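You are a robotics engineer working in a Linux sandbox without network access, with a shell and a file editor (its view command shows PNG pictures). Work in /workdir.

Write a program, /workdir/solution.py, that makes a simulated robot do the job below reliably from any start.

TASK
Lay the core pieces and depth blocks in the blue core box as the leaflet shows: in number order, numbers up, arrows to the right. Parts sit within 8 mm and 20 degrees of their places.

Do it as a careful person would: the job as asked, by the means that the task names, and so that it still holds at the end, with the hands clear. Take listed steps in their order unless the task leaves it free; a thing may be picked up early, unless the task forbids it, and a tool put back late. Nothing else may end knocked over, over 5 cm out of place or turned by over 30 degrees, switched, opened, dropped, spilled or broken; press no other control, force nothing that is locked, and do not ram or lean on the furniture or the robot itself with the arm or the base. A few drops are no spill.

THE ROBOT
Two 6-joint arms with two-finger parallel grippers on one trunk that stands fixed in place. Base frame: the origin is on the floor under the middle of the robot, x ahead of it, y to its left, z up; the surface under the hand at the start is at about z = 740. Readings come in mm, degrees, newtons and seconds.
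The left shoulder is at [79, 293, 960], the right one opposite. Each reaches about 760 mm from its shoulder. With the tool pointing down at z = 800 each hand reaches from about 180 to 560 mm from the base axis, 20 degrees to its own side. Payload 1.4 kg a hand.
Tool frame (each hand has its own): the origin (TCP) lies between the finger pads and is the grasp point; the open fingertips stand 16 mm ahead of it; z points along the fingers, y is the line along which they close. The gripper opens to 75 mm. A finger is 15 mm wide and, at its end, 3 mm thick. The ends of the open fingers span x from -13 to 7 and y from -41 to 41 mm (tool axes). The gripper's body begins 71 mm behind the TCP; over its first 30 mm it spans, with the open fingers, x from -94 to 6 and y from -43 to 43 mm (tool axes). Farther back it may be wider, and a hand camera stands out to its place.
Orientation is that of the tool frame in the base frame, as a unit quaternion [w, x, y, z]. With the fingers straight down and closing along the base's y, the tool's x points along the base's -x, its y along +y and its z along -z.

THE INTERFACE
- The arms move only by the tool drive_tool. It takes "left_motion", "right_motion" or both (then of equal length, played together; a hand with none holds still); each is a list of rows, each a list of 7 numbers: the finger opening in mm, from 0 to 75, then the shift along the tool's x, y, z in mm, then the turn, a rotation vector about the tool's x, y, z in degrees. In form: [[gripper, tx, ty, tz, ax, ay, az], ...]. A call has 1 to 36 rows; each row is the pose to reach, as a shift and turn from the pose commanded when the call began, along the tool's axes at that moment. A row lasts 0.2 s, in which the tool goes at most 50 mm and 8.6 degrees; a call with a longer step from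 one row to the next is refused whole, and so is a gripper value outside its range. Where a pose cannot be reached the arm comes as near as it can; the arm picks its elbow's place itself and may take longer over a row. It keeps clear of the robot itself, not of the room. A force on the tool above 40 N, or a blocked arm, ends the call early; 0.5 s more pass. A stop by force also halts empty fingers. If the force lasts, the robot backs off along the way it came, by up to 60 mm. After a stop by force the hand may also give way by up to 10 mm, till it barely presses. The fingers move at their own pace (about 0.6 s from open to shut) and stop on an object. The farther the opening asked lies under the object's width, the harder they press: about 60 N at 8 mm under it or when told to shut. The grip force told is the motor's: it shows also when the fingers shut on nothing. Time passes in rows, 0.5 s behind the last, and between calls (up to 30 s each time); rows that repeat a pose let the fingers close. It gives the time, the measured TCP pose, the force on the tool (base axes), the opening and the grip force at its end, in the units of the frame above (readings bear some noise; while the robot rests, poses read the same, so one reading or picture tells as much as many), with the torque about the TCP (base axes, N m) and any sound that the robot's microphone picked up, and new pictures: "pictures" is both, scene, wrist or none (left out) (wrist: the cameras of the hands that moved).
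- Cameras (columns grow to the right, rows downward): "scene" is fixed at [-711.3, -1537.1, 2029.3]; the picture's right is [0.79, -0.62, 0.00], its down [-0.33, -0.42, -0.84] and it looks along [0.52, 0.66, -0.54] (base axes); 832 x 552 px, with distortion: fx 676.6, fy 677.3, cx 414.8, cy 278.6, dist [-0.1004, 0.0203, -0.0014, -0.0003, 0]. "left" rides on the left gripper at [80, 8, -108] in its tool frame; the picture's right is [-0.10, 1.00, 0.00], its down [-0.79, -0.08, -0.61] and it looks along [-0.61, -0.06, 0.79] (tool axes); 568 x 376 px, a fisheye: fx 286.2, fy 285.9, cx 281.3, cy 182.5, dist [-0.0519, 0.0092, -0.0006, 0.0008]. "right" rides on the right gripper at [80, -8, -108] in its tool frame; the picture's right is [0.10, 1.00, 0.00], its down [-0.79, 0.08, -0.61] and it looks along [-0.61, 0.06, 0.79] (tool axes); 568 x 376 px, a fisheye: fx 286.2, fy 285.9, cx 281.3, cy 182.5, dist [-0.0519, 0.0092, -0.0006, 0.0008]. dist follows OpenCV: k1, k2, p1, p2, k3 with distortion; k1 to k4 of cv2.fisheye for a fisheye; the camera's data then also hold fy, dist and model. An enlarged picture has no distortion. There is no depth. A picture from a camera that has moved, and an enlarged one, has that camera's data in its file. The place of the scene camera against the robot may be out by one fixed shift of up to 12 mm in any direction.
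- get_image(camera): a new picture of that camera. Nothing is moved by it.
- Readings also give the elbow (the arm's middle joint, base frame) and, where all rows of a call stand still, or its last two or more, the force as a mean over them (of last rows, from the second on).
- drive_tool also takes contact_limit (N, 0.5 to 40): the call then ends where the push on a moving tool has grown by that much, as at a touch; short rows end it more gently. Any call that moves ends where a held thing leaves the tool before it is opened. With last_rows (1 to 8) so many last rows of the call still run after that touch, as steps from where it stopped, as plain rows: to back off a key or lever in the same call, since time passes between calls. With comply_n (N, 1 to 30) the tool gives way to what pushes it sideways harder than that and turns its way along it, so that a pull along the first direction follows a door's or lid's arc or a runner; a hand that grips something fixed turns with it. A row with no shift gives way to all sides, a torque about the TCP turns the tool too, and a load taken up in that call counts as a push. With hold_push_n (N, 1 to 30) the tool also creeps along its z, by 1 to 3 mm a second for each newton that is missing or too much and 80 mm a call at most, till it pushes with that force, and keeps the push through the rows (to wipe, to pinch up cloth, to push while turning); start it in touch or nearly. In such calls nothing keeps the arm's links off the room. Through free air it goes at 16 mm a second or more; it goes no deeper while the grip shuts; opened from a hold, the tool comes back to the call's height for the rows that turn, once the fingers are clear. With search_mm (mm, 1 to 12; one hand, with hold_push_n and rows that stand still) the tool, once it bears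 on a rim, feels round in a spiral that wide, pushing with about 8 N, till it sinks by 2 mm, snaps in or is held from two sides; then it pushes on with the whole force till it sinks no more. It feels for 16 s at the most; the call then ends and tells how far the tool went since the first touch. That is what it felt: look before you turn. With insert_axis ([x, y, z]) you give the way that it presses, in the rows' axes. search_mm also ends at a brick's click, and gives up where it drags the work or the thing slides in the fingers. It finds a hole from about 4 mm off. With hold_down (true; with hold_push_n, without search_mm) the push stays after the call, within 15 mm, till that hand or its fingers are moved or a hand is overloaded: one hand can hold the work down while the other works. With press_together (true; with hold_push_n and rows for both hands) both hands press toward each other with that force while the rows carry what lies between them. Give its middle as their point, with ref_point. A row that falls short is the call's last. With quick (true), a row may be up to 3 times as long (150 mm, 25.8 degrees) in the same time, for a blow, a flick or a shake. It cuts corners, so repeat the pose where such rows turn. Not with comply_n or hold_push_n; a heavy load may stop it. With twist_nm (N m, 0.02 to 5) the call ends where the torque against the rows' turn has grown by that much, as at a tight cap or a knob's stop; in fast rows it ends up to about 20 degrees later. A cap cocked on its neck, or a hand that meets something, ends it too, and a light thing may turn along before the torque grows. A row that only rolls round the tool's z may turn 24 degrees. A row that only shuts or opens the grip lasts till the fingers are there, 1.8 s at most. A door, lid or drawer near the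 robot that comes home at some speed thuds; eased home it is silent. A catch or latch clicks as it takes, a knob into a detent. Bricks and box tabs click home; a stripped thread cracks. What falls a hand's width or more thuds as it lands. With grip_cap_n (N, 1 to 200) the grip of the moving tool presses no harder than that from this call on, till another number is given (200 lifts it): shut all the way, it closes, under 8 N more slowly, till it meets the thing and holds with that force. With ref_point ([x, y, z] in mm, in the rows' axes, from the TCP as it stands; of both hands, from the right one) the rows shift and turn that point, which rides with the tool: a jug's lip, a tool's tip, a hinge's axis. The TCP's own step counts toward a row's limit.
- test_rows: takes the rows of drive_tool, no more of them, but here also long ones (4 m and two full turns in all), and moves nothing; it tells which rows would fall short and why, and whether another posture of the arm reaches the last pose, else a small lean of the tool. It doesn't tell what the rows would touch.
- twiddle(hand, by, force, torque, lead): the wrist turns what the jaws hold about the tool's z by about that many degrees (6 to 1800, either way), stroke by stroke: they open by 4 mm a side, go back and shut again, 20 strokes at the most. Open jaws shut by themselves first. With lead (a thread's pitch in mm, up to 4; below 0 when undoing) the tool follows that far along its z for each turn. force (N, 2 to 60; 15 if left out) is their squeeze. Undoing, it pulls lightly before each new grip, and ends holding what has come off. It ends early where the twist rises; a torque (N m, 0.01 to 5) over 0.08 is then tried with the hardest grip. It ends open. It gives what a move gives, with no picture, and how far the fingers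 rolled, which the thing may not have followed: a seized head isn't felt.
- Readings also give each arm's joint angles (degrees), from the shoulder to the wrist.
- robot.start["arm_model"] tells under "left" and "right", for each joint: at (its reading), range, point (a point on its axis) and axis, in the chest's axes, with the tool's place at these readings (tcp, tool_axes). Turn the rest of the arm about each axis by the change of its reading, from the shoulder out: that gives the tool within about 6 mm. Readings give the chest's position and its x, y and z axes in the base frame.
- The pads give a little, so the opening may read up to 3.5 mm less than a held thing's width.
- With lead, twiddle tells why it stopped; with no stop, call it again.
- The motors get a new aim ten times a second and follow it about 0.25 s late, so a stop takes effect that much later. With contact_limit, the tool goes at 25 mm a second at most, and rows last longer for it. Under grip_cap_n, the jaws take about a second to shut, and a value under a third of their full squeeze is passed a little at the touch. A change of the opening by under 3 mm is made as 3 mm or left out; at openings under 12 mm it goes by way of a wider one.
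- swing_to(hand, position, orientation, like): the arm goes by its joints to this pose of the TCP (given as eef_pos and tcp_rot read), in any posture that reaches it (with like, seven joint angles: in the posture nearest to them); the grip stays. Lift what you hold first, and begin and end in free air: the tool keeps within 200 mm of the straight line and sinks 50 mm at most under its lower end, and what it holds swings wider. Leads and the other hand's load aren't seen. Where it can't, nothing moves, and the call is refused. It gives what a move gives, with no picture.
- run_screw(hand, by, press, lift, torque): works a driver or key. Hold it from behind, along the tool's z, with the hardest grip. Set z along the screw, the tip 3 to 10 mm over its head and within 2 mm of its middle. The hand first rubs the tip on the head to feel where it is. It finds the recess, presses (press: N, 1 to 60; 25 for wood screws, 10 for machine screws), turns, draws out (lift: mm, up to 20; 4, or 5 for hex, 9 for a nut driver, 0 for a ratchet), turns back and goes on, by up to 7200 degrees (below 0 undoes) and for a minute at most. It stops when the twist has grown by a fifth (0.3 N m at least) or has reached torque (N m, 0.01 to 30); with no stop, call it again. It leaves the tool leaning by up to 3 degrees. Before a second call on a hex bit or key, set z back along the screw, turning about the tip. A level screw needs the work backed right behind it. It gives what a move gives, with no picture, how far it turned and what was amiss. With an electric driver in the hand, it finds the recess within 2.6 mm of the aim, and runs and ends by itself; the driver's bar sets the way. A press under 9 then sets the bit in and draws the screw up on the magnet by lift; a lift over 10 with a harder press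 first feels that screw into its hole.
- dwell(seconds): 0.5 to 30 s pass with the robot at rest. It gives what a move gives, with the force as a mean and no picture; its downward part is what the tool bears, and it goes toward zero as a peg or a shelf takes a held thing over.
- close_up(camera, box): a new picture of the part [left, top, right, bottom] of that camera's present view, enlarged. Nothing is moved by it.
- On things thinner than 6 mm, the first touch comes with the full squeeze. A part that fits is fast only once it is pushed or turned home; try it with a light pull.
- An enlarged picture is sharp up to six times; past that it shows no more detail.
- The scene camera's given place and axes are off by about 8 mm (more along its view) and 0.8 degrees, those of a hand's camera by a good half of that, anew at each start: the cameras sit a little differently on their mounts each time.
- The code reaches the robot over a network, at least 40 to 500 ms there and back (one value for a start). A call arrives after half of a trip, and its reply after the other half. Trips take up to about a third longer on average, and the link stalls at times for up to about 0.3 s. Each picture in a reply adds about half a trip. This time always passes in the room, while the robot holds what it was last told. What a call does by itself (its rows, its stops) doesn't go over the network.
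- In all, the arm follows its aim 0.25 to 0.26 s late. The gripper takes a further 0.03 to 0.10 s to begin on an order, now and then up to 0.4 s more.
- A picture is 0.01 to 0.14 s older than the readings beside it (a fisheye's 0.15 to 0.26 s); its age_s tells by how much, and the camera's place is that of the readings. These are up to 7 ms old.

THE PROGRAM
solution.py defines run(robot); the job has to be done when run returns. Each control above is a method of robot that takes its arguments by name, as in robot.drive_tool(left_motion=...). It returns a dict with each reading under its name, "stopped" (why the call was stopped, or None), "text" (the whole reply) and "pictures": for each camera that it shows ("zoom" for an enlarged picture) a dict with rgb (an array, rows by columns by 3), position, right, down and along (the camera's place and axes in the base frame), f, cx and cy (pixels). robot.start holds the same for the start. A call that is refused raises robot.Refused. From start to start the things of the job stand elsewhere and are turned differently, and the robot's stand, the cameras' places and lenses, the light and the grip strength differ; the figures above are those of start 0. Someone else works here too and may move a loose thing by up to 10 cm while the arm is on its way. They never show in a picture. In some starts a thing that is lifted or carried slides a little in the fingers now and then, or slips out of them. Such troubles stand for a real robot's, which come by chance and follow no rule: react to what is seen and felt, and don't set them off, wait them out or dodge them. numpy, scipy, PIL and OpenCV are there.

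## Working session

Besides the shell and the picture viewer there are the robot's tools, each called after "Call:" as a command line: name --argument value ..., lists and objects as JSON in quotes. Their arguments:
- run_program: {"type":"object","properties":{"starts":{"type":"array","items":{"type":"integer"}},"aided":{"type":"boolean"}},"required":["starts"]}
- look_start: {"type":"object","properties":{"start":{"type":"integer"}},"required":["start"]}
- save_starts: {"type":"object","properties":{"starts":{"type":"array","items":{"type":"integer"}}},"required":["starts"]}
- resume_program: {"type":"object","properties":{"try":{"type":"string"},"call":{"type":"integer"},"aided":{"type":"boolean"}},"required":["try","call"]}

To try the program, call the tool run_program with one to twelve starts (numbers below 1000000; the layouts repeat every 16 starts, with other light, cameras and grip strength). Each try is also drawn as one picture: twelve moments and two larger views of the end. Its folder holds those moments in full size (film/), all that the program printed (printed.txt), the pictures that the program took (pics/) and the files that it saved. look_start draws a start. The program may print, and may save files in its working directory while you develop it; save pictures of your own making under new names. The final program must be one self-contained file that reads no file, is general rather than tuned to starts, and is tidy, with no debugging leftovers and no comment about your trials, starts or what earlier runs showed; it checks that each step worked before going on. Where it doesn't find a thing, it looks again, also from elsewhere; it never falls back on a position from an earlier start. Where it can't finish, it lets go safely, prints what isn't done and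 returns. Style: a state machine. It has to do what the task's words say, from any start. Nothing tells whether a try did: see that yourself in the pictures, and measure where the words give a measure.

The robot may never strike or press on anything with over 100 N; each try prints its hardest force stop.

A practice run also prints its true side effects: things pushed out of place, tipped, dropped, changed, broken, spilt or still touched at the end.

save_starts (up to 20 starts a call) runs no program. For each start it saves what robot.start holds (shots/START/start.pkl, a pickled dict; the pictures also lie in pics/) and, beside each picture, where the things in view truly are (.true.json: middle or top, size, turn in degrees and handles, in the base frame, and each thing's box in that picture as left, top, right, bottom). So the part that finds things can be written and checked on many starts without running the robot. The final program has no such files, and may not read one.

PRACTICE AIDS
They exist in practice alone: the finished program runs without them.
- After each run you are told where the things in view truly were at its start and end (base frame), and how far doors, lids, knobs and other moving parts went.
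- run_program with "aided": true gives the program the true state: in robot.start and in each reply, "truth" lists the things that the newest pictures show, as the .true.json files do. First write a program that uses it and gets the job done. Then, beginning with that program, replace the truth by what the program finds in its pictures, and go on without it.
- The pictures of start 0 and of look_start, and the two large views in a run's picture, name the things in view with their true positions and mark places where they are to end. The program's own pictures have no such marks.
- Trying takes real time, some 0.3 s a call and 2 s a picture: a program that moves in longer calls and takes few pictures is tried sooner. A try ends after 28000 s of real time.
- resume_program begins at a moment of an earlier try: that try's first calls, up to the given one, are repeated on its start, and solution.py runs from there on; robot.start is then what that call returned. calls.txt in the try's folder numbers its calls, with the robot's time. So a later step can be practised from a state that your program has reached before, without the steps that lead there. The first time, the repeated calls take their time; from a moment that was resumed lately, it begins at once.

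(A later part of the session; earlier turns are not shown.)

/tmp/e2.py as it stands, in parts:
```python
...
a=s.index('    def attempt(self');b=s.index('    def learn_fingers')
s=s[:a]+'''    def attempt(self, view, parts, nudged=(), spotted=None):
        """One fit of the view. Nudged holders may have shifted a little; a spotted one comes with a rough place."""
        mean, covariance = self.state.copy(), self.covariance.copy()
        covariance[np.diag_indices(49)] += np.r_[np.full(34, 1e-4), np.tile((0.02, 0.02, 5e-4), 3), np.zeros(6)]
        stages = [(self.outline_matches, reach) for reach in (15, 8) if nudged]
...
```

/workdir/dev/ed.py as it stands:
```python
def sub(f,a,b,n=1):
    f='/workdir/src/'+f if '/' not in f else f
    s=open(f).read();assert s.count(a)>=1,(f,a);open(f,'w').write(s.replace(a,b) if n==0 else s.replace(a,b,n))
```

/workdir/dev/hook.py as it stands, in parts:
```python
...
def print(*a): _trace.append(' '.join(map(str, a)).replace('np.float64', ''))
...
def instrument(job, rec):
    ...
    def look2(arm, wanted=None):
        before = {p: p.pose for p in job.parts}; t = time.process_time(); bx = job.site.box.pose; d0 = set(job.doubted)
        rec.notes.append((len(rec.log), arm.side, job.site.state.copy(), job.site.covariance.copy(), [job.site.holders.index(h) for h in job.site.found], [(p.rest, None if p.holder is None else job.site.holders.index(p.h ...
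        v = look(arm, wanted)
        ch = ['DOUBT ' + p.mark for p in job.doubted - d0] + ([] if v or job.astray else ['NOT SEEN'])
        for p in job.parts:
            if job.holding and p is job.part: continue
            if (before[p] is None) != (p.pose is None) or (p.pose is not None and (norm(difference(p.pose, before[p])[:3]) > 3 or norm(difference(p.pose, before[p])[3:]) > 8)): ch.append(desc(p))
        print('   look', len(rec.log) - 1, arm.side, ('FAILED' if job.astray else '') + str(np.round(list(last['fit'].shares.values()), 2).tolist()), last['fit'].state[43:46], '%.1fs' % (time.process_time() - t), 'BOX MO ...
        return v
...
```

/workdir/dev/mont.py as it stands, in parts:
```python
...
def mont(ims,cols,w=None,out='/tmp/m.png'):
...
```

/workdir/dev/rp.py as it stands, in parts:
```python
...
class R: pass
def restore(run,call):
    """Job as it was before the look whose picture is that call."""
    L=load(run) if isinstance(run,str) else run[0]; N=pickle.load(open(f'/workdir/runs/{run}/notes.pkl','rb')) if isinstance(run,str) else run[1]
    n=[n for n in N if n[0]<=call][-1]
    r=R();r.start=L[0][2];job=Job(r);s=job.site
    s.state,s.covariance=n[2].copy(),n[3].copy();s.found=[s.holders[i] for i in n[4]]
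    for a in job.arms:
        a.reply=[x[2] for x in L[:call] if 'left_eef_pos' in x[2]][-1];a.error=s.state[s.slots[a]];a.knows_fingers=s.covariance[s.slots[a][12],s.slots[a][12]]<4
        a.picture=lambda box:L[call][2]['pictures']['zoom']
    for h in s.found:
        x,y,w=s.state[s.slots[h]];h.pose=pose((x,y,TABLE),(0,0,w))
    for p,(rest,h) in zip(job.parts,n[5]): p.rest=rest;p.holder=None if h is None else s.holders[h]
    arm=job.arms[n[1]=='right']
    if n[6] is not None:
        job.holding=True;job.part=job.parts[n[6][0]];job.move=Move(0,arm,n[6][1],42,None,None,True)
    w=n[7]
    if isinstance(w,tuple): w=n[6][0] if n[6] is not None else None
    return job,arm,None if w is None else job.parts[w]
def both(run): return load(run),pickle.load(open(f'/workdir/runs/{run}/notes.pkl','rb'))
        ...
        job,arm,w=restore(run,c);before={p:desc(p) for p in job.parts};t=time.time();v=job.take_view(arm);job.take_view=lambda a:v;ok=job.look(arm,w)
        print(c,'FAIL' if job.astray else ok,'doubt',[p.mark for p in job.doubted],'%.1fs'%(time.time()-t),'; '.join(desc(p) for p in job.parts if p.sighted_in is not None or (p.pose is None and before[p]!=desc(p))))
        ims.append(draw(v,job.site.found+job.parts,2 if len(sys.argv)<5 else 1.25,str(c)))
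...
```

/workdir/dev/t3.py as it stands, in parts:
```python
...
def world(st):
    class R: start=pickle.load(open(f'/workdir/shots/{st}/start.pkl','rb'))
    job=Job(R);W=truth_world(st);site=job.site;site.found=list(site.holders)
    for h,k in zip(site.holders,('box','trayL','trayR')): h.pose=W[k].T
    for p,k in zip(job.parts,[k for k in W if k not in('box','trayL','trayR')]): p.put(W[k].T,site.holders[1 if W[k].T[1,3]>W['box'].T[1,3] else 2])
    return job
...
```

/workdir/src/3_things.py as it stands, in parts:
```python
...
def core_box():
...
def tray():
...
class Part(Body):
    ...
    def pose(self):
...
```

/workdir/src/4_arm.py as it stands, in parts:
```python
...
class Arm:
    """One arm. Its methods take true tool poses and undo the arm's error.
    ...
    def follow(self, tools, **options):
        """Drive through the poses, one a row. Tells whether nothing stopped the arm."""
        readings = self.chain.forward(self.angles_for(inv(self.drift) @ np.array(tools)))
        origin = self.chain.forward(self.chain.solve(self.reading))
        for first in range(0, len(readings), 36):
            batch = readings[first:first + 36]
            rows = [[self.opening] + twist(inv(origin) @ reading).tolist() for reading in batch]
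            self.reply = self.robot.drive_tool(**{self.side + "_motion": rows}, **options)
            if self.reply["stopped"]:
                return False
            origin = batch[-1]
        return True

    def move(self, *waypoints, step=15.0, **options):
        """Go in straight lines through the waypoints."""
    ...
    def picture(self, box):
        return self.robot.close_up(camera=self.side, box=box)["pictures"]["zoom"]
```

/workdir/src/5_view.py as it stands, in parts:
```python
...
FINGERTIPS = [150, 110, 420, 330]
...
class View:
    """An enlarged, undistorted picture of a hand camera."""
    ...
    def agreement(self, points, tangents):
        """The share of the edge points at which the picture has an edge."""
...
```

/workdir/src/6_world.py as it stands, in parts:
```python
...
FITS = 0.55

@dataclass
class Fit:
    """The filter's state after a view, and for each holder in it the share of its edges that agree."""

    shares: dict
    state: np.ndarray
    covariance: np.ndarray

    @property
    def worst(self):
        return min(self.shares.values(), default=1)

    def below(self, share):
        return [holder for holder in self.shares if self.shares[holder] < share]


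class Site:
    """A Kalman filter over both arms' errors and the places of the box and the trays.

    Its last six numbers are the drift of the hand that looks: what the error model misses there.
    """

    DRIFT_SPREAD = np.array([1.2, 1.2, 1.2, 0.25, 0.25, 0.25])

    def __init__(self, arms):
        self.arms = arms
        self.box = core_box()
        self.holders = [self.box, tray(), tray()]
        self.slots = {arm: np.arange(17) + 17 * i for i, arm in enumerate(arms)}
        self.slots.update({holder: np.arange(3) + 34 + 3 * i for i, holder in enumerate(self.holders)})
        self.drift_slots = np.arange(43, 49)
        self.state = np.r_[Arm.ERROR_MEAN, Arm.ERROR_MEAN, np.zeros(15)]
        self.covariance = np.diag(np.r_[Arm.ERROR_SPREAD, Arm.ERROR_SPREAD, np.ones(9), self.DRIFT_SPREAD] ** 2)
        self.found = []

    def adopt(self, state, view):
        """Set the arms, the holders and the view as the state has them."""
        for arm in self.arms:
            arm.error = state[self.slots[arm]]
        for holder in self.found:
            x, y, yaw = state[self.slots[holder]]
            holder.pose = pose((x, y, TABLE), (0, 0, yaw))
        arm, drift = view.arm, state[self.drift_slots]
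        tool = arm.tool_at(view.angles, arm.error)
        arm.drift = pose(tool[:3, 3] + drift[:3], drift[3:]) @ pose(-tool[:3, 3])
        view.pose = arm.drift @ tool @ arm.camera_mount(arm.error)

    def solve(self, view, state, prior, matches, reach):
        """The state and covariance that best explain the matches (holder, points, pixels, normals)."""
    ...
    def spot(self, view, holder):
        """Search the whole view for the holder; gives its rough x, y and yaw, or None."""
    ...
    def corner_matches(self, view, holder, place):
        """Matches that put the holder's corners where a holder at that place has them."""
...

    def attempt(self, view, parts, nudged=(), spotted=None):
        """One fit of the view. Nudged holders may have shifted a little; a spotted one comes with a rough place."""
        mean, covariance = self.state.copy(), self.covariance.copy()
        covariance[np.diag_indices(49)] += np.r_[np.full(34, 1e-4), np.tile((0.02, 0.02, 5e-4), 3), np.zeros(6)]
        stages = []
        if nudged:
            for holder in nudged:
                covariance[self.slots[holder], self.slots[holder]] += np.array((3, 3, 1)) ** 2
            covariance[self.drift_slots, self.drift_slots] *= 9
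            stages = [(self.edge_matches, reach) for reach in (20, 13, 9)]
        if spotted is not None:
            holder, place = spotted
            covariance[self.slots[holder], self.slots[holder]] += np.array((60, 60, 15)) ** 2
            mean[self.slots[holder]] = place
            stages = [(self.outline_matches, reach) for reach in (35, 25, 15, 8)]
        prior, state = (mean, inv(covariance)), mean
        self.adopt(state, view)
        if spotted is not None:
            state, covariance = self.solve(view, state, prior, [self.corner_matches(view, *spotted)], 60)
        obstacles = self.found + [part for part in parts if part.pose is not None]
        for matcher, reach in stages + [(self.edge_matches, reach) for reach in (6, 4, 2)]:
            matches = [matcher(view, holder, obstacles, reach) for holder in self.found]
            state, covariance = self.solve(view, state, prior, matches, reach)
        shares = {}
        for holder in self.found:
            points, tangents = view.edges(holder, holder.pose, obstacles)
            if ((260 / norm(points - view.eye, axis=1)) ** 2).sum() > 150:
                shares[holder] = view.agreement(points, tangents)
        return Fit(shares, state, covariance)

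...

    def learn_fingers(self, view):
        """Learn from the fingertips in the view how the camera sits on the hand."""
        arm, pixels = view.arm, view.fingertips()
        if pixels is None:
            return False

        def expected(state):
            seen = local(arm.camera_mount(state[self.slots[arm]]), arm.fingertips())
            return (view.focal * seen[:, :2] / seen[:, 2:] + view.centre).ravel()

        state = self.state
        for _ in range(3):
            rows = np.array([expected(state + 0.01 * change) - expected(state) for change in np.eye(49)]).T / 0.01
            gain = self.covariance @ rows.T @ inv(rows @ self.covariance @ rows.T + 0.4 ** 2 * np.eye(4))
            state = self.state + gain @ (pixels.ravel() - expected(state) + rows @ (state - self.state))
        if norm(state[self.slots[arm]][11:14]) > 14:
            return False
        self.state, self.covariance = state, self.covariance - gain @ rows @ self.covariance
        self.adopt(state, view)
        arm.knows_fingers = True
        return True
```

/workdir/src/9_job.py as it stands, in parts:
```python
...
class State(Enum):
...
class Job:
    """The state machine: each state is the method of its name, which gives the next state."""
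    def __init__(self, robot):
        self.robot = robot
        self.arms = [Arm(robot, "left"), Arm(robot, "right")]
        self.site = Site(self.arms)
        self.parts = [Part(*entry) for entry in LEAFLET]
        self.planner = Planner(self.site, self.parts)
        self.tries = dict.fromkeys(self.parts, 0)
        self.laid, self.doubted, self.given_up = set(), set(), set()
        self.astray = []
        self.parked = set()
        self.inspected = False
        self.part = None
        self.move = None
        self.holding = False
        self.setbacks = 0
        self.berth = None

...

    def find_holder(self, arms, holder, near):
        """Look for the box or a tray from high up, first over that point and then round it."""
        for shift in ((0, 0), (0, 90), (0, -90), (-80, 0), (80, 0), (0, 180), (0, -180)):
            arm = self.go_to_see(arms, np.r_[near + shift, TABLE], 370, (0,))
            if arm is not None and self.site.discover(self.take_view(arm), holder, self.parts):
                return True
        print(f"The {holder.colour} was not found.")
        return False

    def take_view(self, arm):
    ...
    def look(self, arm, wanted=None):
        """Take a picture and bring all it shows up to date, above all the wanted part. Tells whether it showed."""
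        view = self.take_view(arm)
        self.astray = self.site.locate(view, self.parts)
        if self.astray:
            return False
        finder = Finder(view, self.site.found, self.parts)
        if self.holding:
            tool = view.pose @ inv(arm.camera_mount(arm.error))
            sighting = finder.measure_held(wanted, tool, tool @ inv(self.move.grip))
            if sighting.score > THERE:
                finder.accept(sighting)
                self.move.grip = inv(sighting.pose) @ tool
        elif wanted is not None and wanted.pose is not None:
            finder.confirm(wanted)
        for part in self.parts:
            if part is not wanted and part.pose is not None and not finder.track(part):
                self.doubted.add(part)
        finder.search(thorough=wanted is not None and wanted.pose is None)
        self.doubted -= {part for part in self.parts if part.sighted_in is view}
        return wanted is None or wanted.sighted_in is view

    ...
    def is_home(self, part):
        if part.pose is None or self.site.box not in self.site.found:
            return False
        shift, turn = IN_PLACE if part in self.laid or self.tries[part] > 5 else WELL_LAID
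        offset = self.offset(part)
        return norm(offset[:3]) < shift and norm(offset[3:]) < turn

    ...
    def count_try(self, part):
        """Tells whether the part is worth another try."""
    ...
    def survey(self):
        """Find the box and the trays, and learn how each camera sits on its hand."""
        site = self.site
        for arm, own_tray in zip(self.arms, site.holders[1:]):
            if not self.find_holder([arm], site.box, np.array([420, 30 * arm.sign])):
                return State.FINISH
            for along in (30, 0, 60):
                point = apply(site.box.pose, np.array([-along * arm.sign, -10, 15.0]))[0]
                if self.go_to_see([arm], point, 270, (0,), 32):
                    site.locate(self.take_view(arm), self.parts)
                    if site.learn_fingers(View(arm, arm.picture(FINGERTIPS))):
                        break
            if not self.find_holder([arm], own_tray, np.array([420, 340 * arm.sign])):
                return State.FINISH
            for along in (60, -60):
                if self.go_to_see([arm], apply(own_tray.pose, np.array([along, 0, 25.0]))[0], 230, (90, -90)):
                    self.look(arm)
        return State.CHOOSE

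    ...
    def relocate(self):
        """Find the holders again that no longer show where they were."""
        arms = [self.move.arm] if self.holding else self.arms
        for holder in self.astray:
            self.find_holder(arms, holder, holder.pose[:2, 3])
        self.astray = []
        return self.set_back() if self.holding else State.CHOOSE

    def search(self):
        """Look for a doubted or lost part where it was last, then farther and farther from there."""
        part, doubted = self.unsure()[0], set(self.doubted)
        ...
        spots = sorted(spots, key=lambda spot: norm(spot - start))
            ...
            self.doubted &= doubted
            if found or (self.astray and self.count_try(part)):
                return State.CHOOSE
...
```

Call:
run_program --starts '[2,6]'

```text
start 2: the program ran to its end; ended at 5632 s after 1321 calls; force stops 0; side effects: none; picture: runs/012_start2/film.png
truly, at the start (base frame, mm): core box middle [466.0, 94.0, 770.0], turned -86.0 degrees; green depth block middle [406.0, 367.0, 766.0], turned -90.0 degrees; sandstone core piece middle [474.0, -192.0, 765.0], turned -90.0 degrees; sandstone core piece middle [542.0, 481.0, 765.0], turned 90.0 degrees; sandstone core piece middle [339.0, -315.0, 765.0], turned 85.0 degrees; mudstone core piece middle [338.0, 487.0, 765.0], turned -90.0 degrees; mudstone core piece middle [542.0, -298.0, 765.0], turned 90.0 degrees; mudstone core piece middle [474.0, 372.0, 765.0], turned -90.0 degrees; yellow depth block middle [406.0, -231.0, 766.0], turned 180.0 degrees; limestone core piece middle [406.0, 480.0, 765.0], turned -90.0 degrees; limestone core piece middle [474.0, -300.0, 765.0], turned -90.0 degrees; limestone core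 piece middle [338.0, 371.0, 765.0], turned 90.0 degrees; shale core piece middle [542.0, -183.0, 765.0], turned -90.0 degrees; orange depth block middle [474.0, 483.0, 766.0], turned -90.0 degrees; shale core piece middle [338.0, -182.0, 765.0], turned 90.0 degrees; shale core piece middle [542.0, 372.0, 765.0], turned -90.0 degrees
truly, at the end (base frame, mm): core box middle [467.0, 94.0, 770.0], turned -86.0 degrees; green depth block middle [529.0, 253.0, 770.0], turned -86.0 degrees; sandstone core piece middle [474.0, -192.0, 765.0], turned -90.0 degrees; sandstone core piece middle [535.0, 134.0, 769.0], turned -86.0 degrees; sandstone core piece middle [542.0, 47.0, 769.0], turned -85.0 degrees; mudstone core piece middle [408.0, 4.0, 769.0], turned 94.0 degrees; mudstone core piece middle [478.0, 12.0, 769.0], turned -86.0 degrees; mudstone core piece middle [465.0, 151.0, 769.0], turned -86.0 degrees; yellow depth block middle [469.0, 103.0, 770.0], turned -86.0 degrees; limestone core piece middle [406.0, 480.0, 765.0], turned -90.0 degrees; limestone core piece middle [474.0, -300.0, 765.0], turned -90.0 degrees; limestone core piece middle [394.0, 214.0, 769.0], turned -86.0 degrees; shale core piece middle [398.0, 155.0, 769.0], turned -87.0 degrees; orange depth block middle [400.0, 109.0, 770.0], turned -86.0 degrees; shale core piece middle [338.0, -182.0, 765.0], turned 90.0 degrees; shale core piece middle [542.0, 372.0, 765.0], turned -90.0 degrees
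home 9 along [0, 390, -3, 1, -44, 202, -2, -1, -445, 266, 0, -1, -3, 235, -380, -5] max [444.9 157.6   4.3   2.3   2.  179.8] moves 143 failed looks 160 stops 1 searches 27 diverts 2 calls 1322 ['The core piece 6 slipped out of the hand.', 'Not in place: core piece 1, core piece 4, core piece 5, core piece 7, core piece 8, core piece 11, core piece 12']

start 6: the program ran to its end; ended at 1460 s after 566 calls; force stops 0; side effects: none; picture: runs/012_start6/film.png
truly, at the start (base frame, mm): core box middle [506.0, 36.0, 770.0], turned -89.0 degrees; green depth block middle [456.0, 317.0, 766.0], turned -90.0 degrees; sandstone core piece middle [524.0, -242.0, 765.0], turned -90.0 degrees; sandstone core piece middle [592.0, 431.0, 765.0], turned 90.0 degrees; sandstone core piece middle [388.0, -354.0, 765.0], turned -90.0 degrees; mudstone core piece middle [388.0, 437.0, 765.0], turned -90.0 degrees; mudstone core piece middle [592.0, -348.0, 765.0], turned 90.0 degrees; mudstone core piece middle [524.0, 322.0, 765.0], turned -90.0 degrees; yellow depth block middle [456.0, -237.0, 766.0], turned -90.0 degrees; limestone core piece middle [456.0, 430.0, 765.0], turned -90.0 degrees; limestone core piece middle [524.0, -350.0, 765.0], turned -90.0 degrees; limestone core piece middle [388.0, 321.0, 765.0], turned 90.0 degrees; shale core piece middle [592.0, -233.0, 765.0], turned -90.0 degrees; orange depth block middle [524.0, 433.0, 766.0], turned -90.0 degrees; shale core piece middle [388.0, -232.0, 765.0], turned 90.0 degrees; shale core piece middle [592.0, 322.0, 765.0], turned -90.0 degrees
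truly, at the end (base frame, mm): core box middle [510.0, 37.0, 770.0], turned -89.0 degrees; green depth block middle [579.0, 193.0, 770.0], turned -89.0 degrees; sandstone core piece middle [583.0, 144.0, 769.0], turned -89.0 degrees; sandstone core piece middle [579.0, 71.0, 769.0], turned -90.0 degrees; sandstone core piece middle [585.0, -10.0, 769.0], turned -89.0 degrees; mudstone core piece middle [584.0, -83.0, 769.0], turned -89.0 degrees; mudstone core piece middle [512.0, 156.0, 769.0], turned -89.0 degrees; mudstone core piece middle [512.0, 94.0, 769.0], turned -89.0 degrees; yellow depth block middle [514.0, 45.0, 770.0], turned -89.0 degrees; limestone core piece middle [514.0, -18.0, 769.0], turned -89.0 degrees; limestone core piece middle [515.0, -91.0, 769.0], turned -89.0 degrees; limestone core piece middle [442.0, 159.0, 769.0], turned -90.0 degrees; shale core piece middle [445.0, 101.0, 769.0], turned -90.0 degrees; orange depth block middle [445.0, 53.0, 770.0], turned -89.0 degrees; shale core piece middle [447.0, -8.0, 769.0], turned -89.0 degrees; shale core piece middle [448.0, -69.0, 769.0], turned -89.0 degrees
home 16 along [-2, -3, 0, -3, -2, -1, -2, -2, -2, -2, 1, -1, -1, -2, -3, -2] max [3.  3.3 0.2 7.6 2.8 0.5] moves 33 failed looks 0 stops 2 searches 10 diverts 7 calls 567 ['The core piece 1 slipped out of the hand.', 'The core piece 3 slipped out of the hand.', 'All parts lie in the box as the leaflet shows.']
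```

```bash
cd /workdir; W=170 dev/tr.sh 012_start2 0 75 | head -50; grep FAILED runs/012_start2/trace.txt | awk '{print $2,$3,$4,$5,$6}' | sed 's/FAILED//' | awk 'NR%8==1' | tr '\n' ';'
```

```text
 look 11 left [0.67] [-0.2 -0.1 -0.7] 1.7s 12.0:[402.9 365.7 765. ] y-90 r-5 p0; 6:[472.7 365.8 765. ] y-90 r2 p0; 7:[405. 481.9 765.1] y-90 r1 p-0; 9:[336.5 365.8 765.1]
 look 14 left [0.92, 0.77] [0.1 0.3 -0.3] 0.8s 2:[541.2 480.8 765.1] y90 r0 p-0; 4:[337.4 481.4 765. ] y-90 r-1 p0
 look 30 right [0.74] [0.4 -0.9 -0.4] 1.1s 1:[477.2 -195.8 765. ] y-91 r0 p-0; 3:[339.6 -322.5 765.9] y84 r-1 p-0 LOOSE; 5:[542.7 -313.3 765. ] y89 r-0 p0; 12.4:[408.5 -2
 look 32 right [0.95, 0.84] [0.9 -0.6 -0.6] 0.5s 11:[341. -193.5 765. ] y89 r-0 p0
32 SURVEY>CHOOSE 
32 PLAN 12.0:[393.4 361.1 764.9] y-93 r-4 p0 | left cost 0.1 HOME -> [537. 244. 769.] r0  [-4. 0.] -> [-0. 0.] 
37 GRASP gap 41.1 dg [-0.4 -0. 0.9 -0. -0.1 -0. ] F [-0.6, 0.1, 0.8] 
 look 39 left FAILED[0.35, 0.87] [-1.2 -0.5 -0.9] 0.3s 
39 CARRY>RELOCATE 
41 RELOCATE>CARRY 
43 CARRY gap 41.1 dg [2.4 -0.8 0.6 -1.1 -0.6 0.1] berth [7.8 7.8] 
45 LOWER miss [0.6 0.1 0.4 -0. 0.1 0.5] F [1.3, 0.0, 2.6] 
48 REL 12.0:[514.2 243.2 769.3] y-87 r-0 p1 off [-0.4 0.7 0. -0.3 -0.9 0.3] 
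48 PLAN 1:[477.1 -196.6 765. ] y-91 r0 p0 | right cost 3.8 relay -> [389. -5. 769.] r0  [0. 0.] -> [-0. 0.] 
 look 52 right FAILED[0.42, 0.9] [0.2 -0.7 -0.8] 0.2s 
52 APPROACH>CHOOSE 
55 RELOCATE>CHOOSE 
55 PLAN 1:[477.1 -196.6 765. ] y-91 r0 p0 | right cost 3.8 relay -> [389. -5. 769.] r0  [0. 0.] -> [-0. 0.] 
 look 58 right FAILED[0.35, 0.88] [0.2 -0.4 -0.4] 0.3s 
58 APPROACH>CHOOSE 
61 RELOCATE>CHOOSE 
61 PLAN 1:[477.1 -196.6 765. ] y-91 r0 p0 | right cost 3.8 relay -> [389. -5. 769.] r0  [0. 0.] -> [-0. 0.] 
 look 64 right FAILED[0.43, 0.9] [0.3 -1. -0.5] 0.2s 
64 APPROACH>CHOOSE 
67 RELOCATE>CHOOSE 
67 PLAN 1:[477.1 -196.6 765. ] y-91 r0 p0 | right cost 3.8 relay -> [389. -4. 769.] r0  [0. 0.] -> [-0. 0.] 
 look 70 right FAILED[0.42, 0.9] [0.2 -1.2 -0.5] 0.3s 
70 APPROACH>CHOOSE 
73 RELOCATE>CHOOSE 
73 PLAN 1:[477.1 -196.6 765. ] y-91 r0 p0 | right cost 3.8 relay -> [390. -4. 769.] r0  [0. 0.] -> [-0. 0.] 
The core piece 6 slipped out of the hand.
Not in place: core piece 1, core piece 4, core piece 5, core piece 7, core piece 8, core piece 11, core piece 12
12.0:[517. 243.6 769.3] y-87 r-1 p0 [-0.3 0.4 0. -1.2 -0.2 0.4]
1:[479.2 -194.7 765. ] y-91 r0 p0 [390.5 -58.6 -4.3 0.2 -0. -3.7]
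2:[521.3 124.1 769.5] y-87 r-1 p-0 [-2.9 -1.2 0.2 -0.6 0. 0.1]
3:[527.5 39.4 769.3] y-86 r-0 p0 [0.7 1. 0. -0.4 -0. 1.5]
4:[392.6 0.9 769.4] y93 r-1 p0 [-43.9 -135.7 0.1 -0.1 2. -179.8]
5:[462.4 8.6 769.4] y-87 r-1 p-0 [202. 2.4 0.1 -1.3 0. 0.3]
6:[452.9 139.2 769.4] y-87 r2 p0 [-1.9 -0.7 0.1 2.2 -0. 0.1]
12.4:[454.4 95.3 769.5] y-86 r-2 p1 [-1.2 -1.3 0.2 -2.3 -0.9 1. ]
7:[399.1 476.4 765.1] y-91 r1 p0 [-444.9 -38. -4.2 1.2 -0.1 -3.8]
8:[477.2 -312.4 765. ] y-91 r-0 p-0 [266.4 1.6 -4.3 -0.4 0.1 -3.9]
9:[381.9 212.1 769.3] y-87 r1 p-0 [0.2 -0.1 0. 1. 0. -0.1]
10:[385.1 145.3 769.4] y-87 r2 p-0 [-1.3 -0.2 0.1 2.3 0. -0.1]
12.7:[385.8 102.4 769.2] y-87 r-1 p0 [-2.7 -1.5 -0.1 -1.3 -0.5 -0.1]
11:[343. -194.1 765. ] y89 r-1 p0 [234.7 -58.6 -4.3 0. -0.8 176.2]
12:[532.6 358.1 765. ] y-91 r-0 p-0 [-379.6 157.6 -4.3 -0.3 0.1 -4.1]
12.9:[396. -65.3 769.5] y-87 r-2 p-1 [-4.7 0.5 0.2 -1.5 0.5 0.2]
[(array([452.6, 86.4]), (-87.2)), (array([431.8, 417.9]), (-91.1)), (array([444.2, -252. ]), (-91.0))]
[array([1. , 0.7, 0.1, -0.3, 0.2, 0.7, -10.7, 0.4, -0.3, -0.1, -0.8, -4.8, 3.9, 11.6, -0.2, 0.2, -0.2]), array([-1.1, 1.8, -0.6, 2.7, -0.4, -2.9, 11. , -0.6, -3.4, -0.1, 
39 left [0.35, 0.87] [-1.2;94 right [0.42, 0.9] [;142 right [0.37, 0.87] [;243 right [0.4] [-0.3 -0.2;293 right [0.46] [-0.2 0.6;343 right [0.45] [0.1 0.6;411 left [0.94, 0.46] [;475 left [0.93, 0.48] [;539 left [0.93, 0.48] [;620 right [0.35] [-0.3 0.;701 left [0.91, 0.48] [;765 left [0.91, 0.51] [;829 left [0.91, 0.47] [;893 left [0.91, 0.46] [;957 left [0.92, 0.45] [;1066 right [0.35, 0.67] [-0.5;1114 right [0.44, 0.73] [-0.3;1162 right [0.42, 0.75] [0.3;1210 right [0.34, 0.71] [;1258 right [0.32, 0.71] [;
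```

```bash
cd /workdir/dev; sed -n 1,34p ../runs/012_start2/calls.txt | cut -c1-70 | awk '{printf "%s %s %s | ",$1,$2,$3}'; echo; python - <<'E'
from rp import *
from builtins import print
run=both('012_start2');L=run[0]
ims=[]
for c in range(1,33):
    if L[c][0]=='close_up':
        im=L[c][2]['pictures']['zoom']['rgb'][...,::-1].copy();im=cv2.resize(im,(330,330));cv2.putText(im,str(c),(5,25),0,.8,(0,0,255),2);ims.append(im)
mont(ims,5)
E
```

```text
1 6.4 s | 2 14.5 s | 3 15.7 s | 4 16.1 s | 5 19.5 s | 6 19.9 s | 7 20.6 s | 8 25.1 s | 9 25.4 s | 10 31.3 s | 11 31.7 s | 12 41.7 s | 13 43.0 s | 14 43.4 s | 15 50.9 s | 16 57.7 s | 17 58.0 s | 18 61.1 s | 19 61.5 s | 20 65.4 s | 21 65.7 s | 22 69.7 s | 23 70.0 s | 24 74.3 s | 25 74.7 s | 26 75.4 s | 27 81.8 s | 28 82.2 s | 29 88.5 s | 30 89.0 s | 31 94.1 s | 32 94.5 s | 33 102.4 s | 34 108.7 s | 
```

View /tmp/m.png

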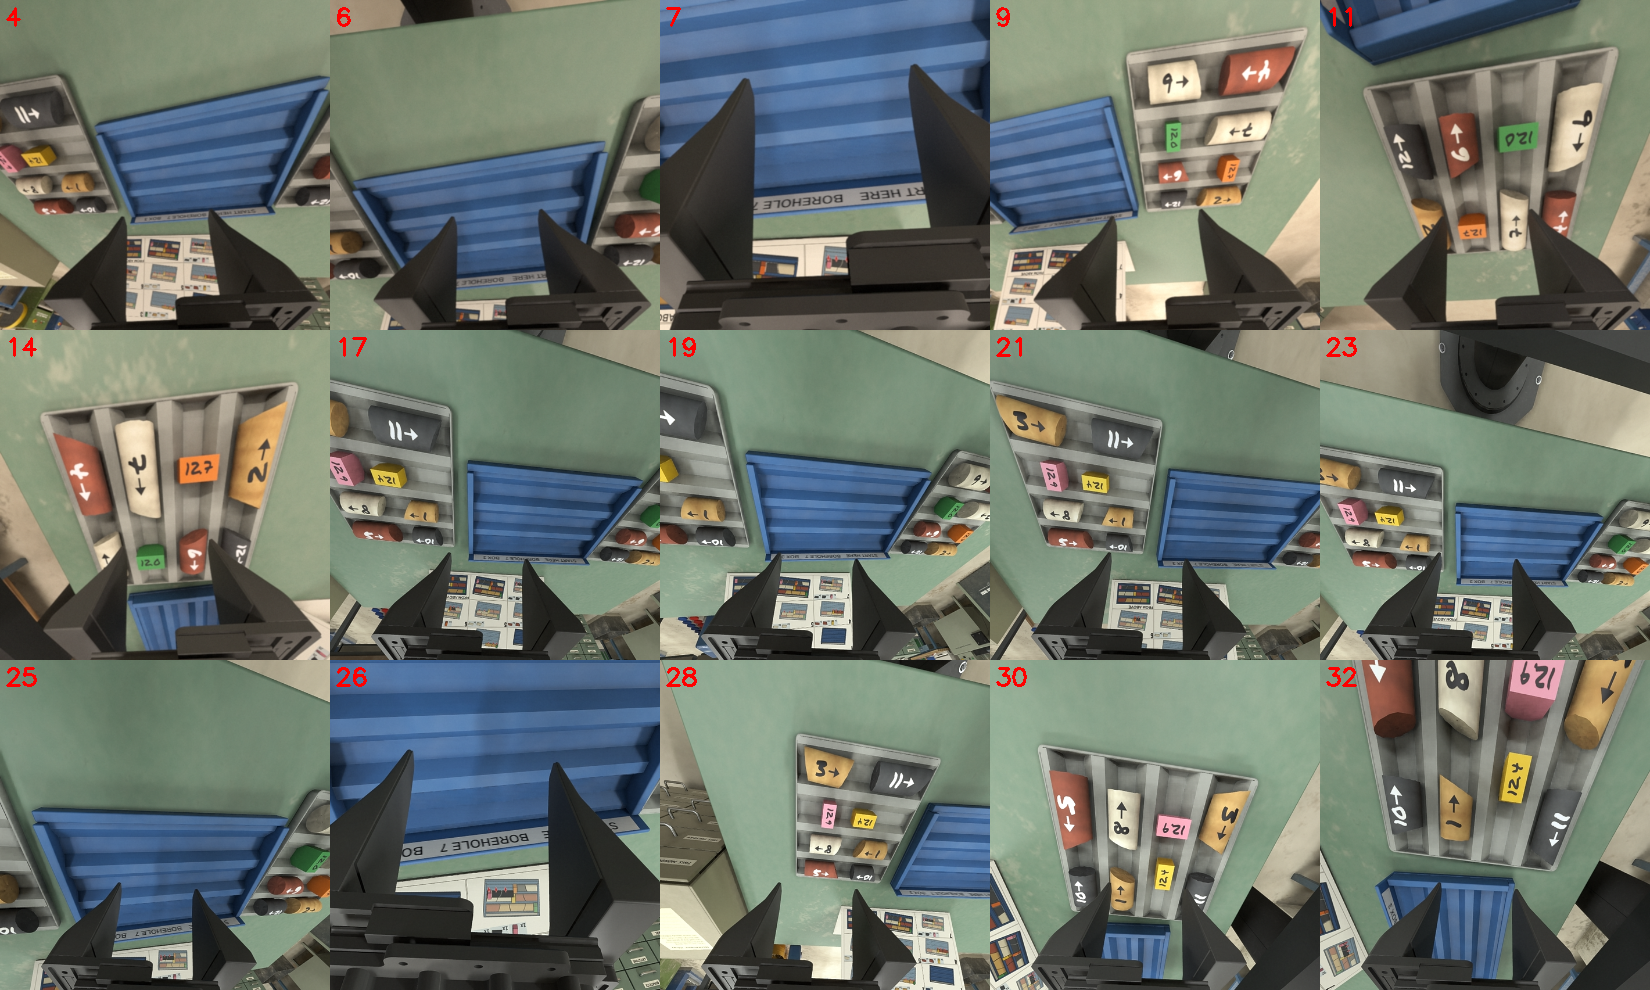

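```bash
cd /workdir/dev; python rp.py 012_start2 39 52 243 411 | cut -c1-100; python - <<'E'
import cv2
im=cv2.imread('/tmp/m.png');cv2.imwrite('/tmp/m.png',cv2.resize(im,None,fx=.8,fy=.8,interpolation=cv2.INTER_AREA))
E
python - <<'E'
from rp import *
from builtins import print
for name,c in (('011_start2',400),('012_start2',33),('012_start2',400)):
    run=both(name);job,arm,w=restore(run,c);print(name,c,job.site.state[34:43]);[print(a.error) for a in job.arms]
E
```

```text
39 FAIL doubt [] 0.3s 
52 FAIL doubt [] 0.2s 
243 FAIL doubt [] 0.3s 
411 FAIL doubt [] 0.2s 
011_start2 400 [ 466.3   89.5  -86.6  439.2  420.9  -90.4  434.7 -249.   -90.4]
[ 0.5  0.9  0.2 -0.7  0.1  0.8 -2.1  0.2  1.   0.  -0.9 -4.9  3.6 11.5 -0.3  0.1 -0.2]
[-0.6  1.7 -0.6  2.7 -0.3 -2.8  1.8 -0.5 -2.6 -0.2 -1.3  3.  -6.1 -7.8 -0.1  0.1 -0.2]
012_start2 33 [ 473.4   85.2  -87.2  430.   418.1  -91.   442.  -253.3  -91.1]
[  0.9   0.2   0.4  -0.2   0.1   0.6 -11.    0.2  -1.2  -0.   -0.7  -4.8   3.7  11.5  -0.3   0.   -0.1]
[-0.8  0.8  0.3  2.5 -0.1 -2.5 11.6 -0.4 -2.3 -0.1 -1.   3.7 -6.  -7.7 -0.1 -0.1 -0.2]
012_start2 400 [ 477.5   86.2  -87.7  431.1  417.2  -91.1  443.6 -252.7  -90.9]
[  1.    0.7   0.1  -0.3   0.2   0.8 -11.4   0.4   0.2  -0.1  -0.8  -4.8   3.8  11.5  -0.3   0.1  -0.2]
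[-1.1  1.1  0.2  2.4 -0.4 -2.7 11.9 -0.5 -2.3 -0.3 -1.2  3.6 -5.8 -7.8  0.  -0.  -0.1]
```

View /tmp/m.png

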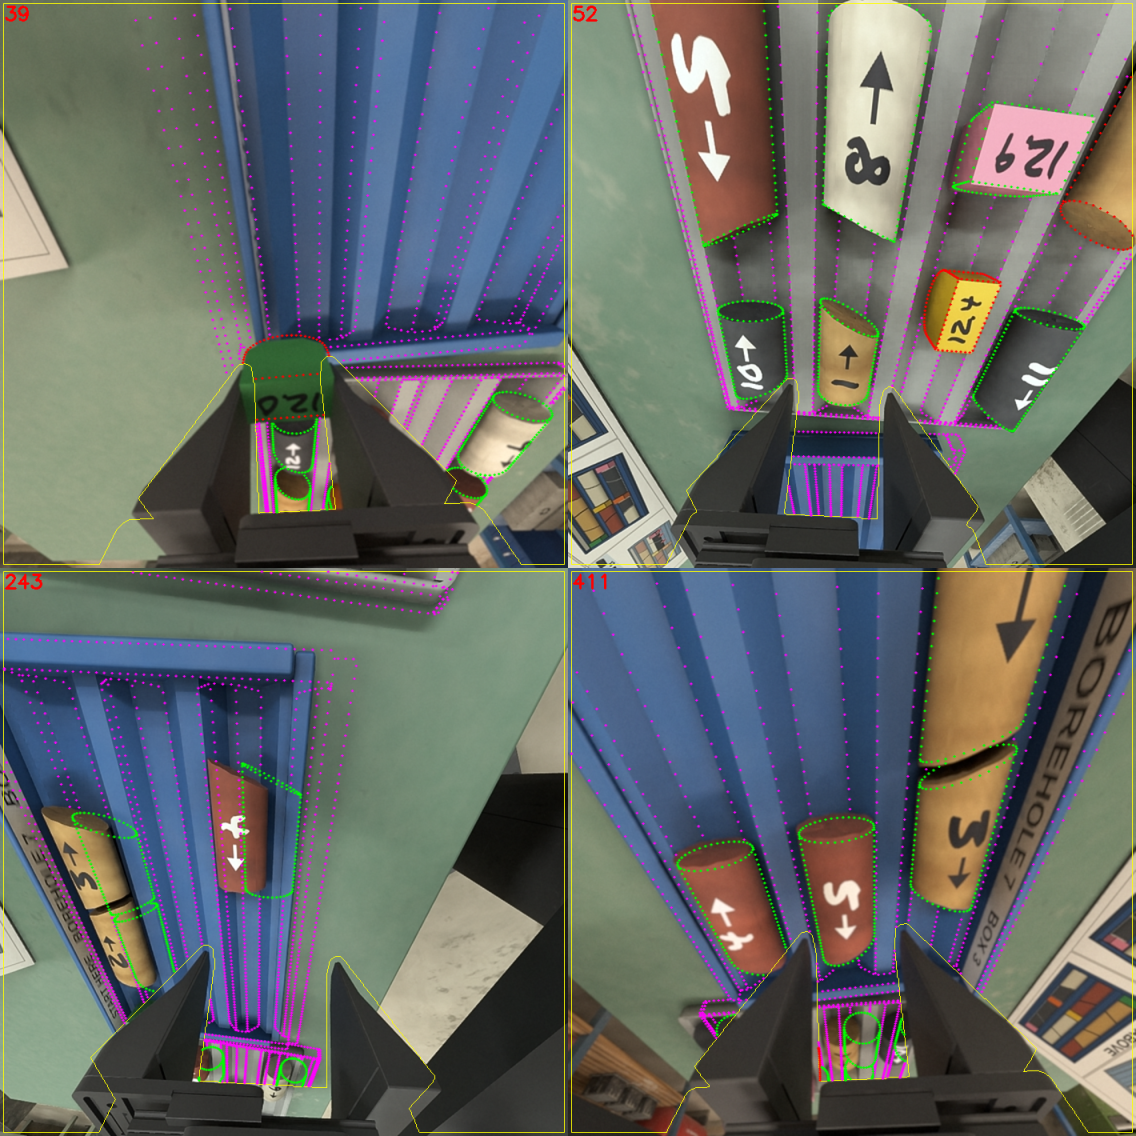

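```bash
cd /workdir/dev; cat > /tmp/e5.py <<'E'
import sys;sys.path.insert(0,'/workdir/dev')
from ed import sub
s=open('/workdir/src/6_world.py').read()
a=s.index('@dataclass\nclass Fit');b=s.index('    def adopt')
s=s[:a]+'''@dataclass
class Fit:
    """The filter's state after a view, and the share of edges that agree for each holder in it, nearest first."""

    shares: dict
    state: np.ndarray
    covariance: np.ndarray

    @property
    def worst(self):
        return min(self.shares.values(), default=1)

    def below(self, share):
        return [holder for holder in self.shares if self.shares[holder] < share]


class Site:
    """A Kalman filter over both arms' errors and the places of the box and the trays.

    Its last six numbers are the drift of the hand that looks: what the error model misses there.
    """

    DRIFT_SPREAD = np.array([1.2, 1.2, 1.2, 0.25, 0.25, 0.25])
    WANDER = np.r_[np.full(34, 0.01), np.tile((0.14, 0.14, 0.022), 3), np.zeros(6)]

    def __init__(self, arms):
        self.arms = arms
        self.box = core_box()
        self.holders = [self.box, tray(), tray()]
        self.slots = {arm: np.arange(17) + 17 * i for i, arm in enumerate(arms)}
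        self.slots.update({holder: np.arange(3) + 34 + 3 * i for i, holder in enumerate(self.holders)})
        self.drift_slots = np.arange(43, 49)
        self.forget()

    def forget(self):
        """Start afresh. The holders keep their poses, as obstacles, till they are found again."""
        self.state = np.r_[Arm.ERROR_MEAN, Arm.ERROR_MEAN, np.zeros(15)]
        self.covariance = np.diag(np.r_[Arm.ERROR_SPREAD, Arm.ERROR_SPREAD, np.ones(9), self.DRIFT_SPREAD] ** 2)
        self.placed = []
        for arm in self.arms:
            arm.knows_fingers = False

    @property
    def found(self):
        return [holder for holder in self.holders if holder.pose is not None]

'''+s[b:]
s=s.replace('''        for holder in self.found:
            x, y, yaw = state''','''        for holder in self.placed:
            x, y, yaw = state''')
a=s.index('    def attempt(self');b=s.index('    def learn_fingers')
s=s[:a]+'''    def attempt(self, view, parts, holders, doubts=0.0, stages=(), place=None):
        """One fit of the view to these holders, with doubts added to the state's spread.

        The stages are coarse ones to begin with; a place is where the first holder was spotted.
        """
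        state = self.state.copy()
        if place is not None and doubts[self.slots[holders[0]]].any():
            state[self.slots[holders[0]]] = place
        prior = state, inv(self.covariance + np.diag(self.WANDER ** 2 + doubts ** 2))
        self.adopt(state, view)
        if place is not None:
            state, _ = self.solve(view, state, prior, [self.corner_matches(view, holders[0], place)], 60)
        obstacles = self.found + [part for part in parts if part.pose is not None]
        for matcher, reach in [*stages] + [(self.edge_matches, reach) for reach in (6, 4, 2)]:
            matches = [matcher(view, holder, obstacles, reach) for holder in holders]
            state, covariance = self.solve(view, state, prior, matches, reach)
        edges = {holder: view.edges(holder, holder.pose, obstacles) for holder in holders}
        weights = {holder: ((260 / norm(edges[holder][0] - view.eye, axis=1)) ** 2).sum() for holder in holders}
        shown = sorted((holder for holder in holders if weights[holder] > 150), key=weights.get, reverse=True)
        return Fit({holder: view.agreement(*edges[holder]) for holder in shown}, state, covariance)

    def best_fit(self, view, parts, holders):
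        """A fit as the filter has it or, if clearly better, with the hand and the holders a little off."""
        fit = self.attempt(view, parts, holders)
        if fit.below(0.7):
            doubts = np.r_[np.zeros(43), 3 * self.DRIFT_SPREAD]
            for holder in fit.below(0.7):
                doubts[self.slots[holder]] = (3, 3, 1)
            retry = self.attempt(view, parts, holders, doubts, [(self.edge_matches, reach) for reach in (20, 13, 9)])
            if sum(retry.shares.values()) > sum(fit.shares.values()) + 0.08:
                return retry
        return fit

    def locate(self, view, parts):
        """Fit the view to the holders and learn from it. Gives whether that worked, and those that are astray."""
        fit = self.best_fit(view, parts, self.placed)
        astray = fit.below(FITS)
        if astray and next(iter(fit.shares)) not in astray:
            fit = self.best_fit(view, parts, [holder for holder in self.placed if holder not in astray])
        return self.conclude(view, fit), astray

    def discover(self, view, holder, parts, moved):
        """Find the holder in a view that shows most of it, however wrong the arm is read."""
        self.adopt(self.state, view)
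        place = self.spot(view, holder)
        if place is None:
            return False
        placed, before, doubts = list(self.placed), holder.pose, np.zeros(49)
        if moved or holder not in placed:
            doubts[self.slots[holder]] = (60, 60, 15)
        self.placed += [holder] * (holder not in placed)
        stages = [(self.outline_matches, reach) for reach in (35, 25, 15, 8)]
        fit = self.attempt(view, parts, [holder], doubts, stages, place)
        fit.shares.setdefault(holder, 0)
        if fit.worst < FITS:
            self.placed, holder.pose = placed, before
        return self.conclude(view, fit)

    def conclude(self, view, fit):
        """Keep a fit that agrees with the picture; tells whether it did."""
        fitted = fit.worst >= FITS
        self.adopt(fit.state if fitted else self.state, view)
        if fitted:
            self.state[:43], self.covariance[:43, :43] = fit.state[:43], fit.covariance[:43, :43]
        return fitted

'''+s[b:]
open('/workdir/src/6_world.py','w').write(s)
J='9_job.py'
sub(J,"def find_holder(self, arms, holder, near):","def find_holder(self, arms, holder, near, moved=False):")
sub(J,"self.site.discover(self.take_view(arm), holder, self.parts):","self.site.discover(self.take_view(arm), holder, self.parts, moved):")
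sub(J,'''        self.astray = self.site.locate(view, self.parts)
        if self.astray:
            return False
''','''        self.located, self.astray = self.site.locate(view, self.parts)
        if not self.located:
            return False
''')
sub(J,"        self.astray = []\n        self.parked","        self.located, self.astray, self.relocations = True, [], 0\n        self.parked")
sub(J,'''        site = self.site
        for arm, own_tray''','''        site = self.site
        site.forget()
        for arm, own_tray''')
sub(J,'''        """Find the holders again that no longer show where they were."""
        arms = [self.move.arm] if self.holding else self.arms
        for holder in self.astray:
            self.find_holder(arms, holder, holder.pose[:2, 3])
        self.astray = []
''','''        """Find the holders again that no longer show where they were; if that has not helped, start afresh."""
        astray, self.astray = self.astray, []
        self.relocations += 1
        if self.relocations % 2 == 0 and not self.holding:
            return State.SURVEY
        for holder in astray:
            self.find_holder([self.move.arm] if self.holding else self.arms, holder, holder.pose[:2, 3], moved=True)
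''')
sub(J,"            if self.astray:\n                return State.RELOCATE\n            if self.berth","            if not self.located:\n                return State.RELOCATE\n            if self.berth")
sub(J,"if found or (self.astray and self.count_try(part)):","if found or (not self.located and self.count_try(part)):")
sub(J,"        self.holding = False\n        self.planner.shunned.clear()","        self.holding, self.relocations = False, 0\n        self.planner.shunned.clear()")
sub(J,"        if part.pose is None or self.site.box not in self.site.found:","        if part.pose is None:")
sub('/workdir/dev/hook.py',"('FAILED' if job.astray else '')","('FAILED' if not job.located else 'ASTRAY' if job.astray else '')")
sub('/workdir/dev/hook.py',"[] if v or job.astray else","[] if v or not job.located else")
sub('/workdir/dev/hook.py',"for h in job.site.found], [(p.rest","for h in job.site.placed], [(p.rest")
sub('/workdir/dev/rp.py',"s.found=[s.holders[i] for i in n[4]]","s.placed=[s.holders[i] for i in n[4]]")
sub('/workdir/dev/rp.py',"    for h in s.found:","    for h in s.placed:")
sub('/workdir/dev/rp.py',"'FAIL' if job.astray else ok","'FAIL' if not job.located else ok")
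sub('/workdir/dev/t3.py',"site.found=list(site.holders)","site.placed=list(site.holders)")
E
python /tmp/e5.py; cd /workdir; ./build.sh dev/hook.py; cd dev; cat > s6.py <<'E'
# replay the survey pictures of a run through the present filter
from rp import *
from builtins import print
for name in sys.argv[1:]:
    L,N=both(name);r=R();r.start=L[0][2];job=Job(r);s=job.site;out=[];last={}
    con=s.conclude
    def c2(v,f): last['f']=f;return con(v,f)
    s.conclude=c2
    looks={n[0] for n in N};stage={a:0 for a in job.arms}
    for c,(n,kw,rep) in enumerate(L[:60]):
        if n=='drive_tool':
            for a in job.arms: a.reply=rep
        if n!='close_up': continue
        a=job.arms[kw['camera']=='right'];v=View(a,rep['pictures']['zoom']);nxt=[x for x in L[c+1:c+2]][0]
        if kw['box']==FINGERTIPS: ok=s.learn_fingers(v);stage[a]=2;out.append('%d F%d'%(c,ok));continue
        if c in looks or nxt[0]=='close_up':
            if len(out)>17: break
            ok=s.locate(v,[])[0] if not(c in looks) else None
            if c in looks: job.take_view=lambda arm:v;job.look(a);ok=job.located
        else: ok=s.discover(v,s.box if stage[a]==0 else s.holders[1+job.arms.index(a)],job.parts,False)
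        out.append('%d%s%s'%(c,'' if ok else '!',np.round(list(last['f'].shares.values()),2).tolist()))
    print(name,' '.join(out));print('   ',s.state[34:43],job.arms[0].error[6:9],job.arms[1].error[6:9])
E
python s6.py 012_start2 012_start6 011_start0 011_start7
```

```text
012_start2 4[0.78] 6[0.77] 7 F1 9[0.73] 11[0.67, 0.59] 14[0.76, 0.91] 17[0.83] 19[0.81] 21[0.88] 23[0.87] 25[0.82, 0.72] 26 F1 28[0.81] 30[0.74] 32[0.84, 0.94] 35[0.85, 0.8] 39[0.8, 0.75] 41![0.8, 0.75]
    [ 459.9   89.   -86.6  437.7  421.   -90.5  432.3 -250.   -90.4] [-3.2  0.3 -0.7] [ 3.  -0.6 -3.5]
012_start6 3[0.85] 5[0.82] 6 F1 8[0.77] 10[0.72] 13[0.81] 16[0.81] 18[0.83] 20[0.78, 0.61] 21 F1 23[0.72] 25[0.68] 27[0.73, 0.91] 30[0.84, 0.87] 35[0.91, 0.77] 41[0.93, 0.76] 46[0.71, 0.74] 54[0.79]
    [ 499.5   31.4  -88.8  485.3  371.1  -90.3  482.4 -302.2  -90.2] [-4.6  1.1 -2.2] [ 4.9 -1.  -2.5]
011_start0 3[0.86] 5[0.78] 6 F1 8[0.77] 10[0.73, 0.78] 12[0.84] 15[0.85] 17[0.86, 0.73] 18 F1 20[0.78] 22[0.72, 0.95] 24[0.85, 0.94] 27[0.78, 0.81] 33[0.9, 0.69] 38[0.91, 0.76] 42[0.87, 0.85] 47[0.81, 0.79] 53[0.87]
    [ 447.   -57.3  -86.4  432.4  276.9  -89.6  437.6 -394.6  -89.6] [ 1.8  0.9 -1.4] [-0.8 -1.9 -1.3]
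011_start7 3[0.82] 5[0.81] 6 F1 8[0.79] 10[0.68] 12[0.86] 15[0.85] 17[0.82, 0.71] 18 F1 20[0.8] 22[0.77] 24[0.86, 0.95] 27[0.82, 0.82] 31[0.9, 0.74] 36[0.91, 0.81] 40[0.87, 0.83] 45[0.83] 50[0.89]
    [ 474.3    0.7  -88.8  433.1  328.5  -89.9  434.4 -342.   -89.9] [-4.8  1.8 -2.3] [ 5.1 -2.3 -2.6]
```

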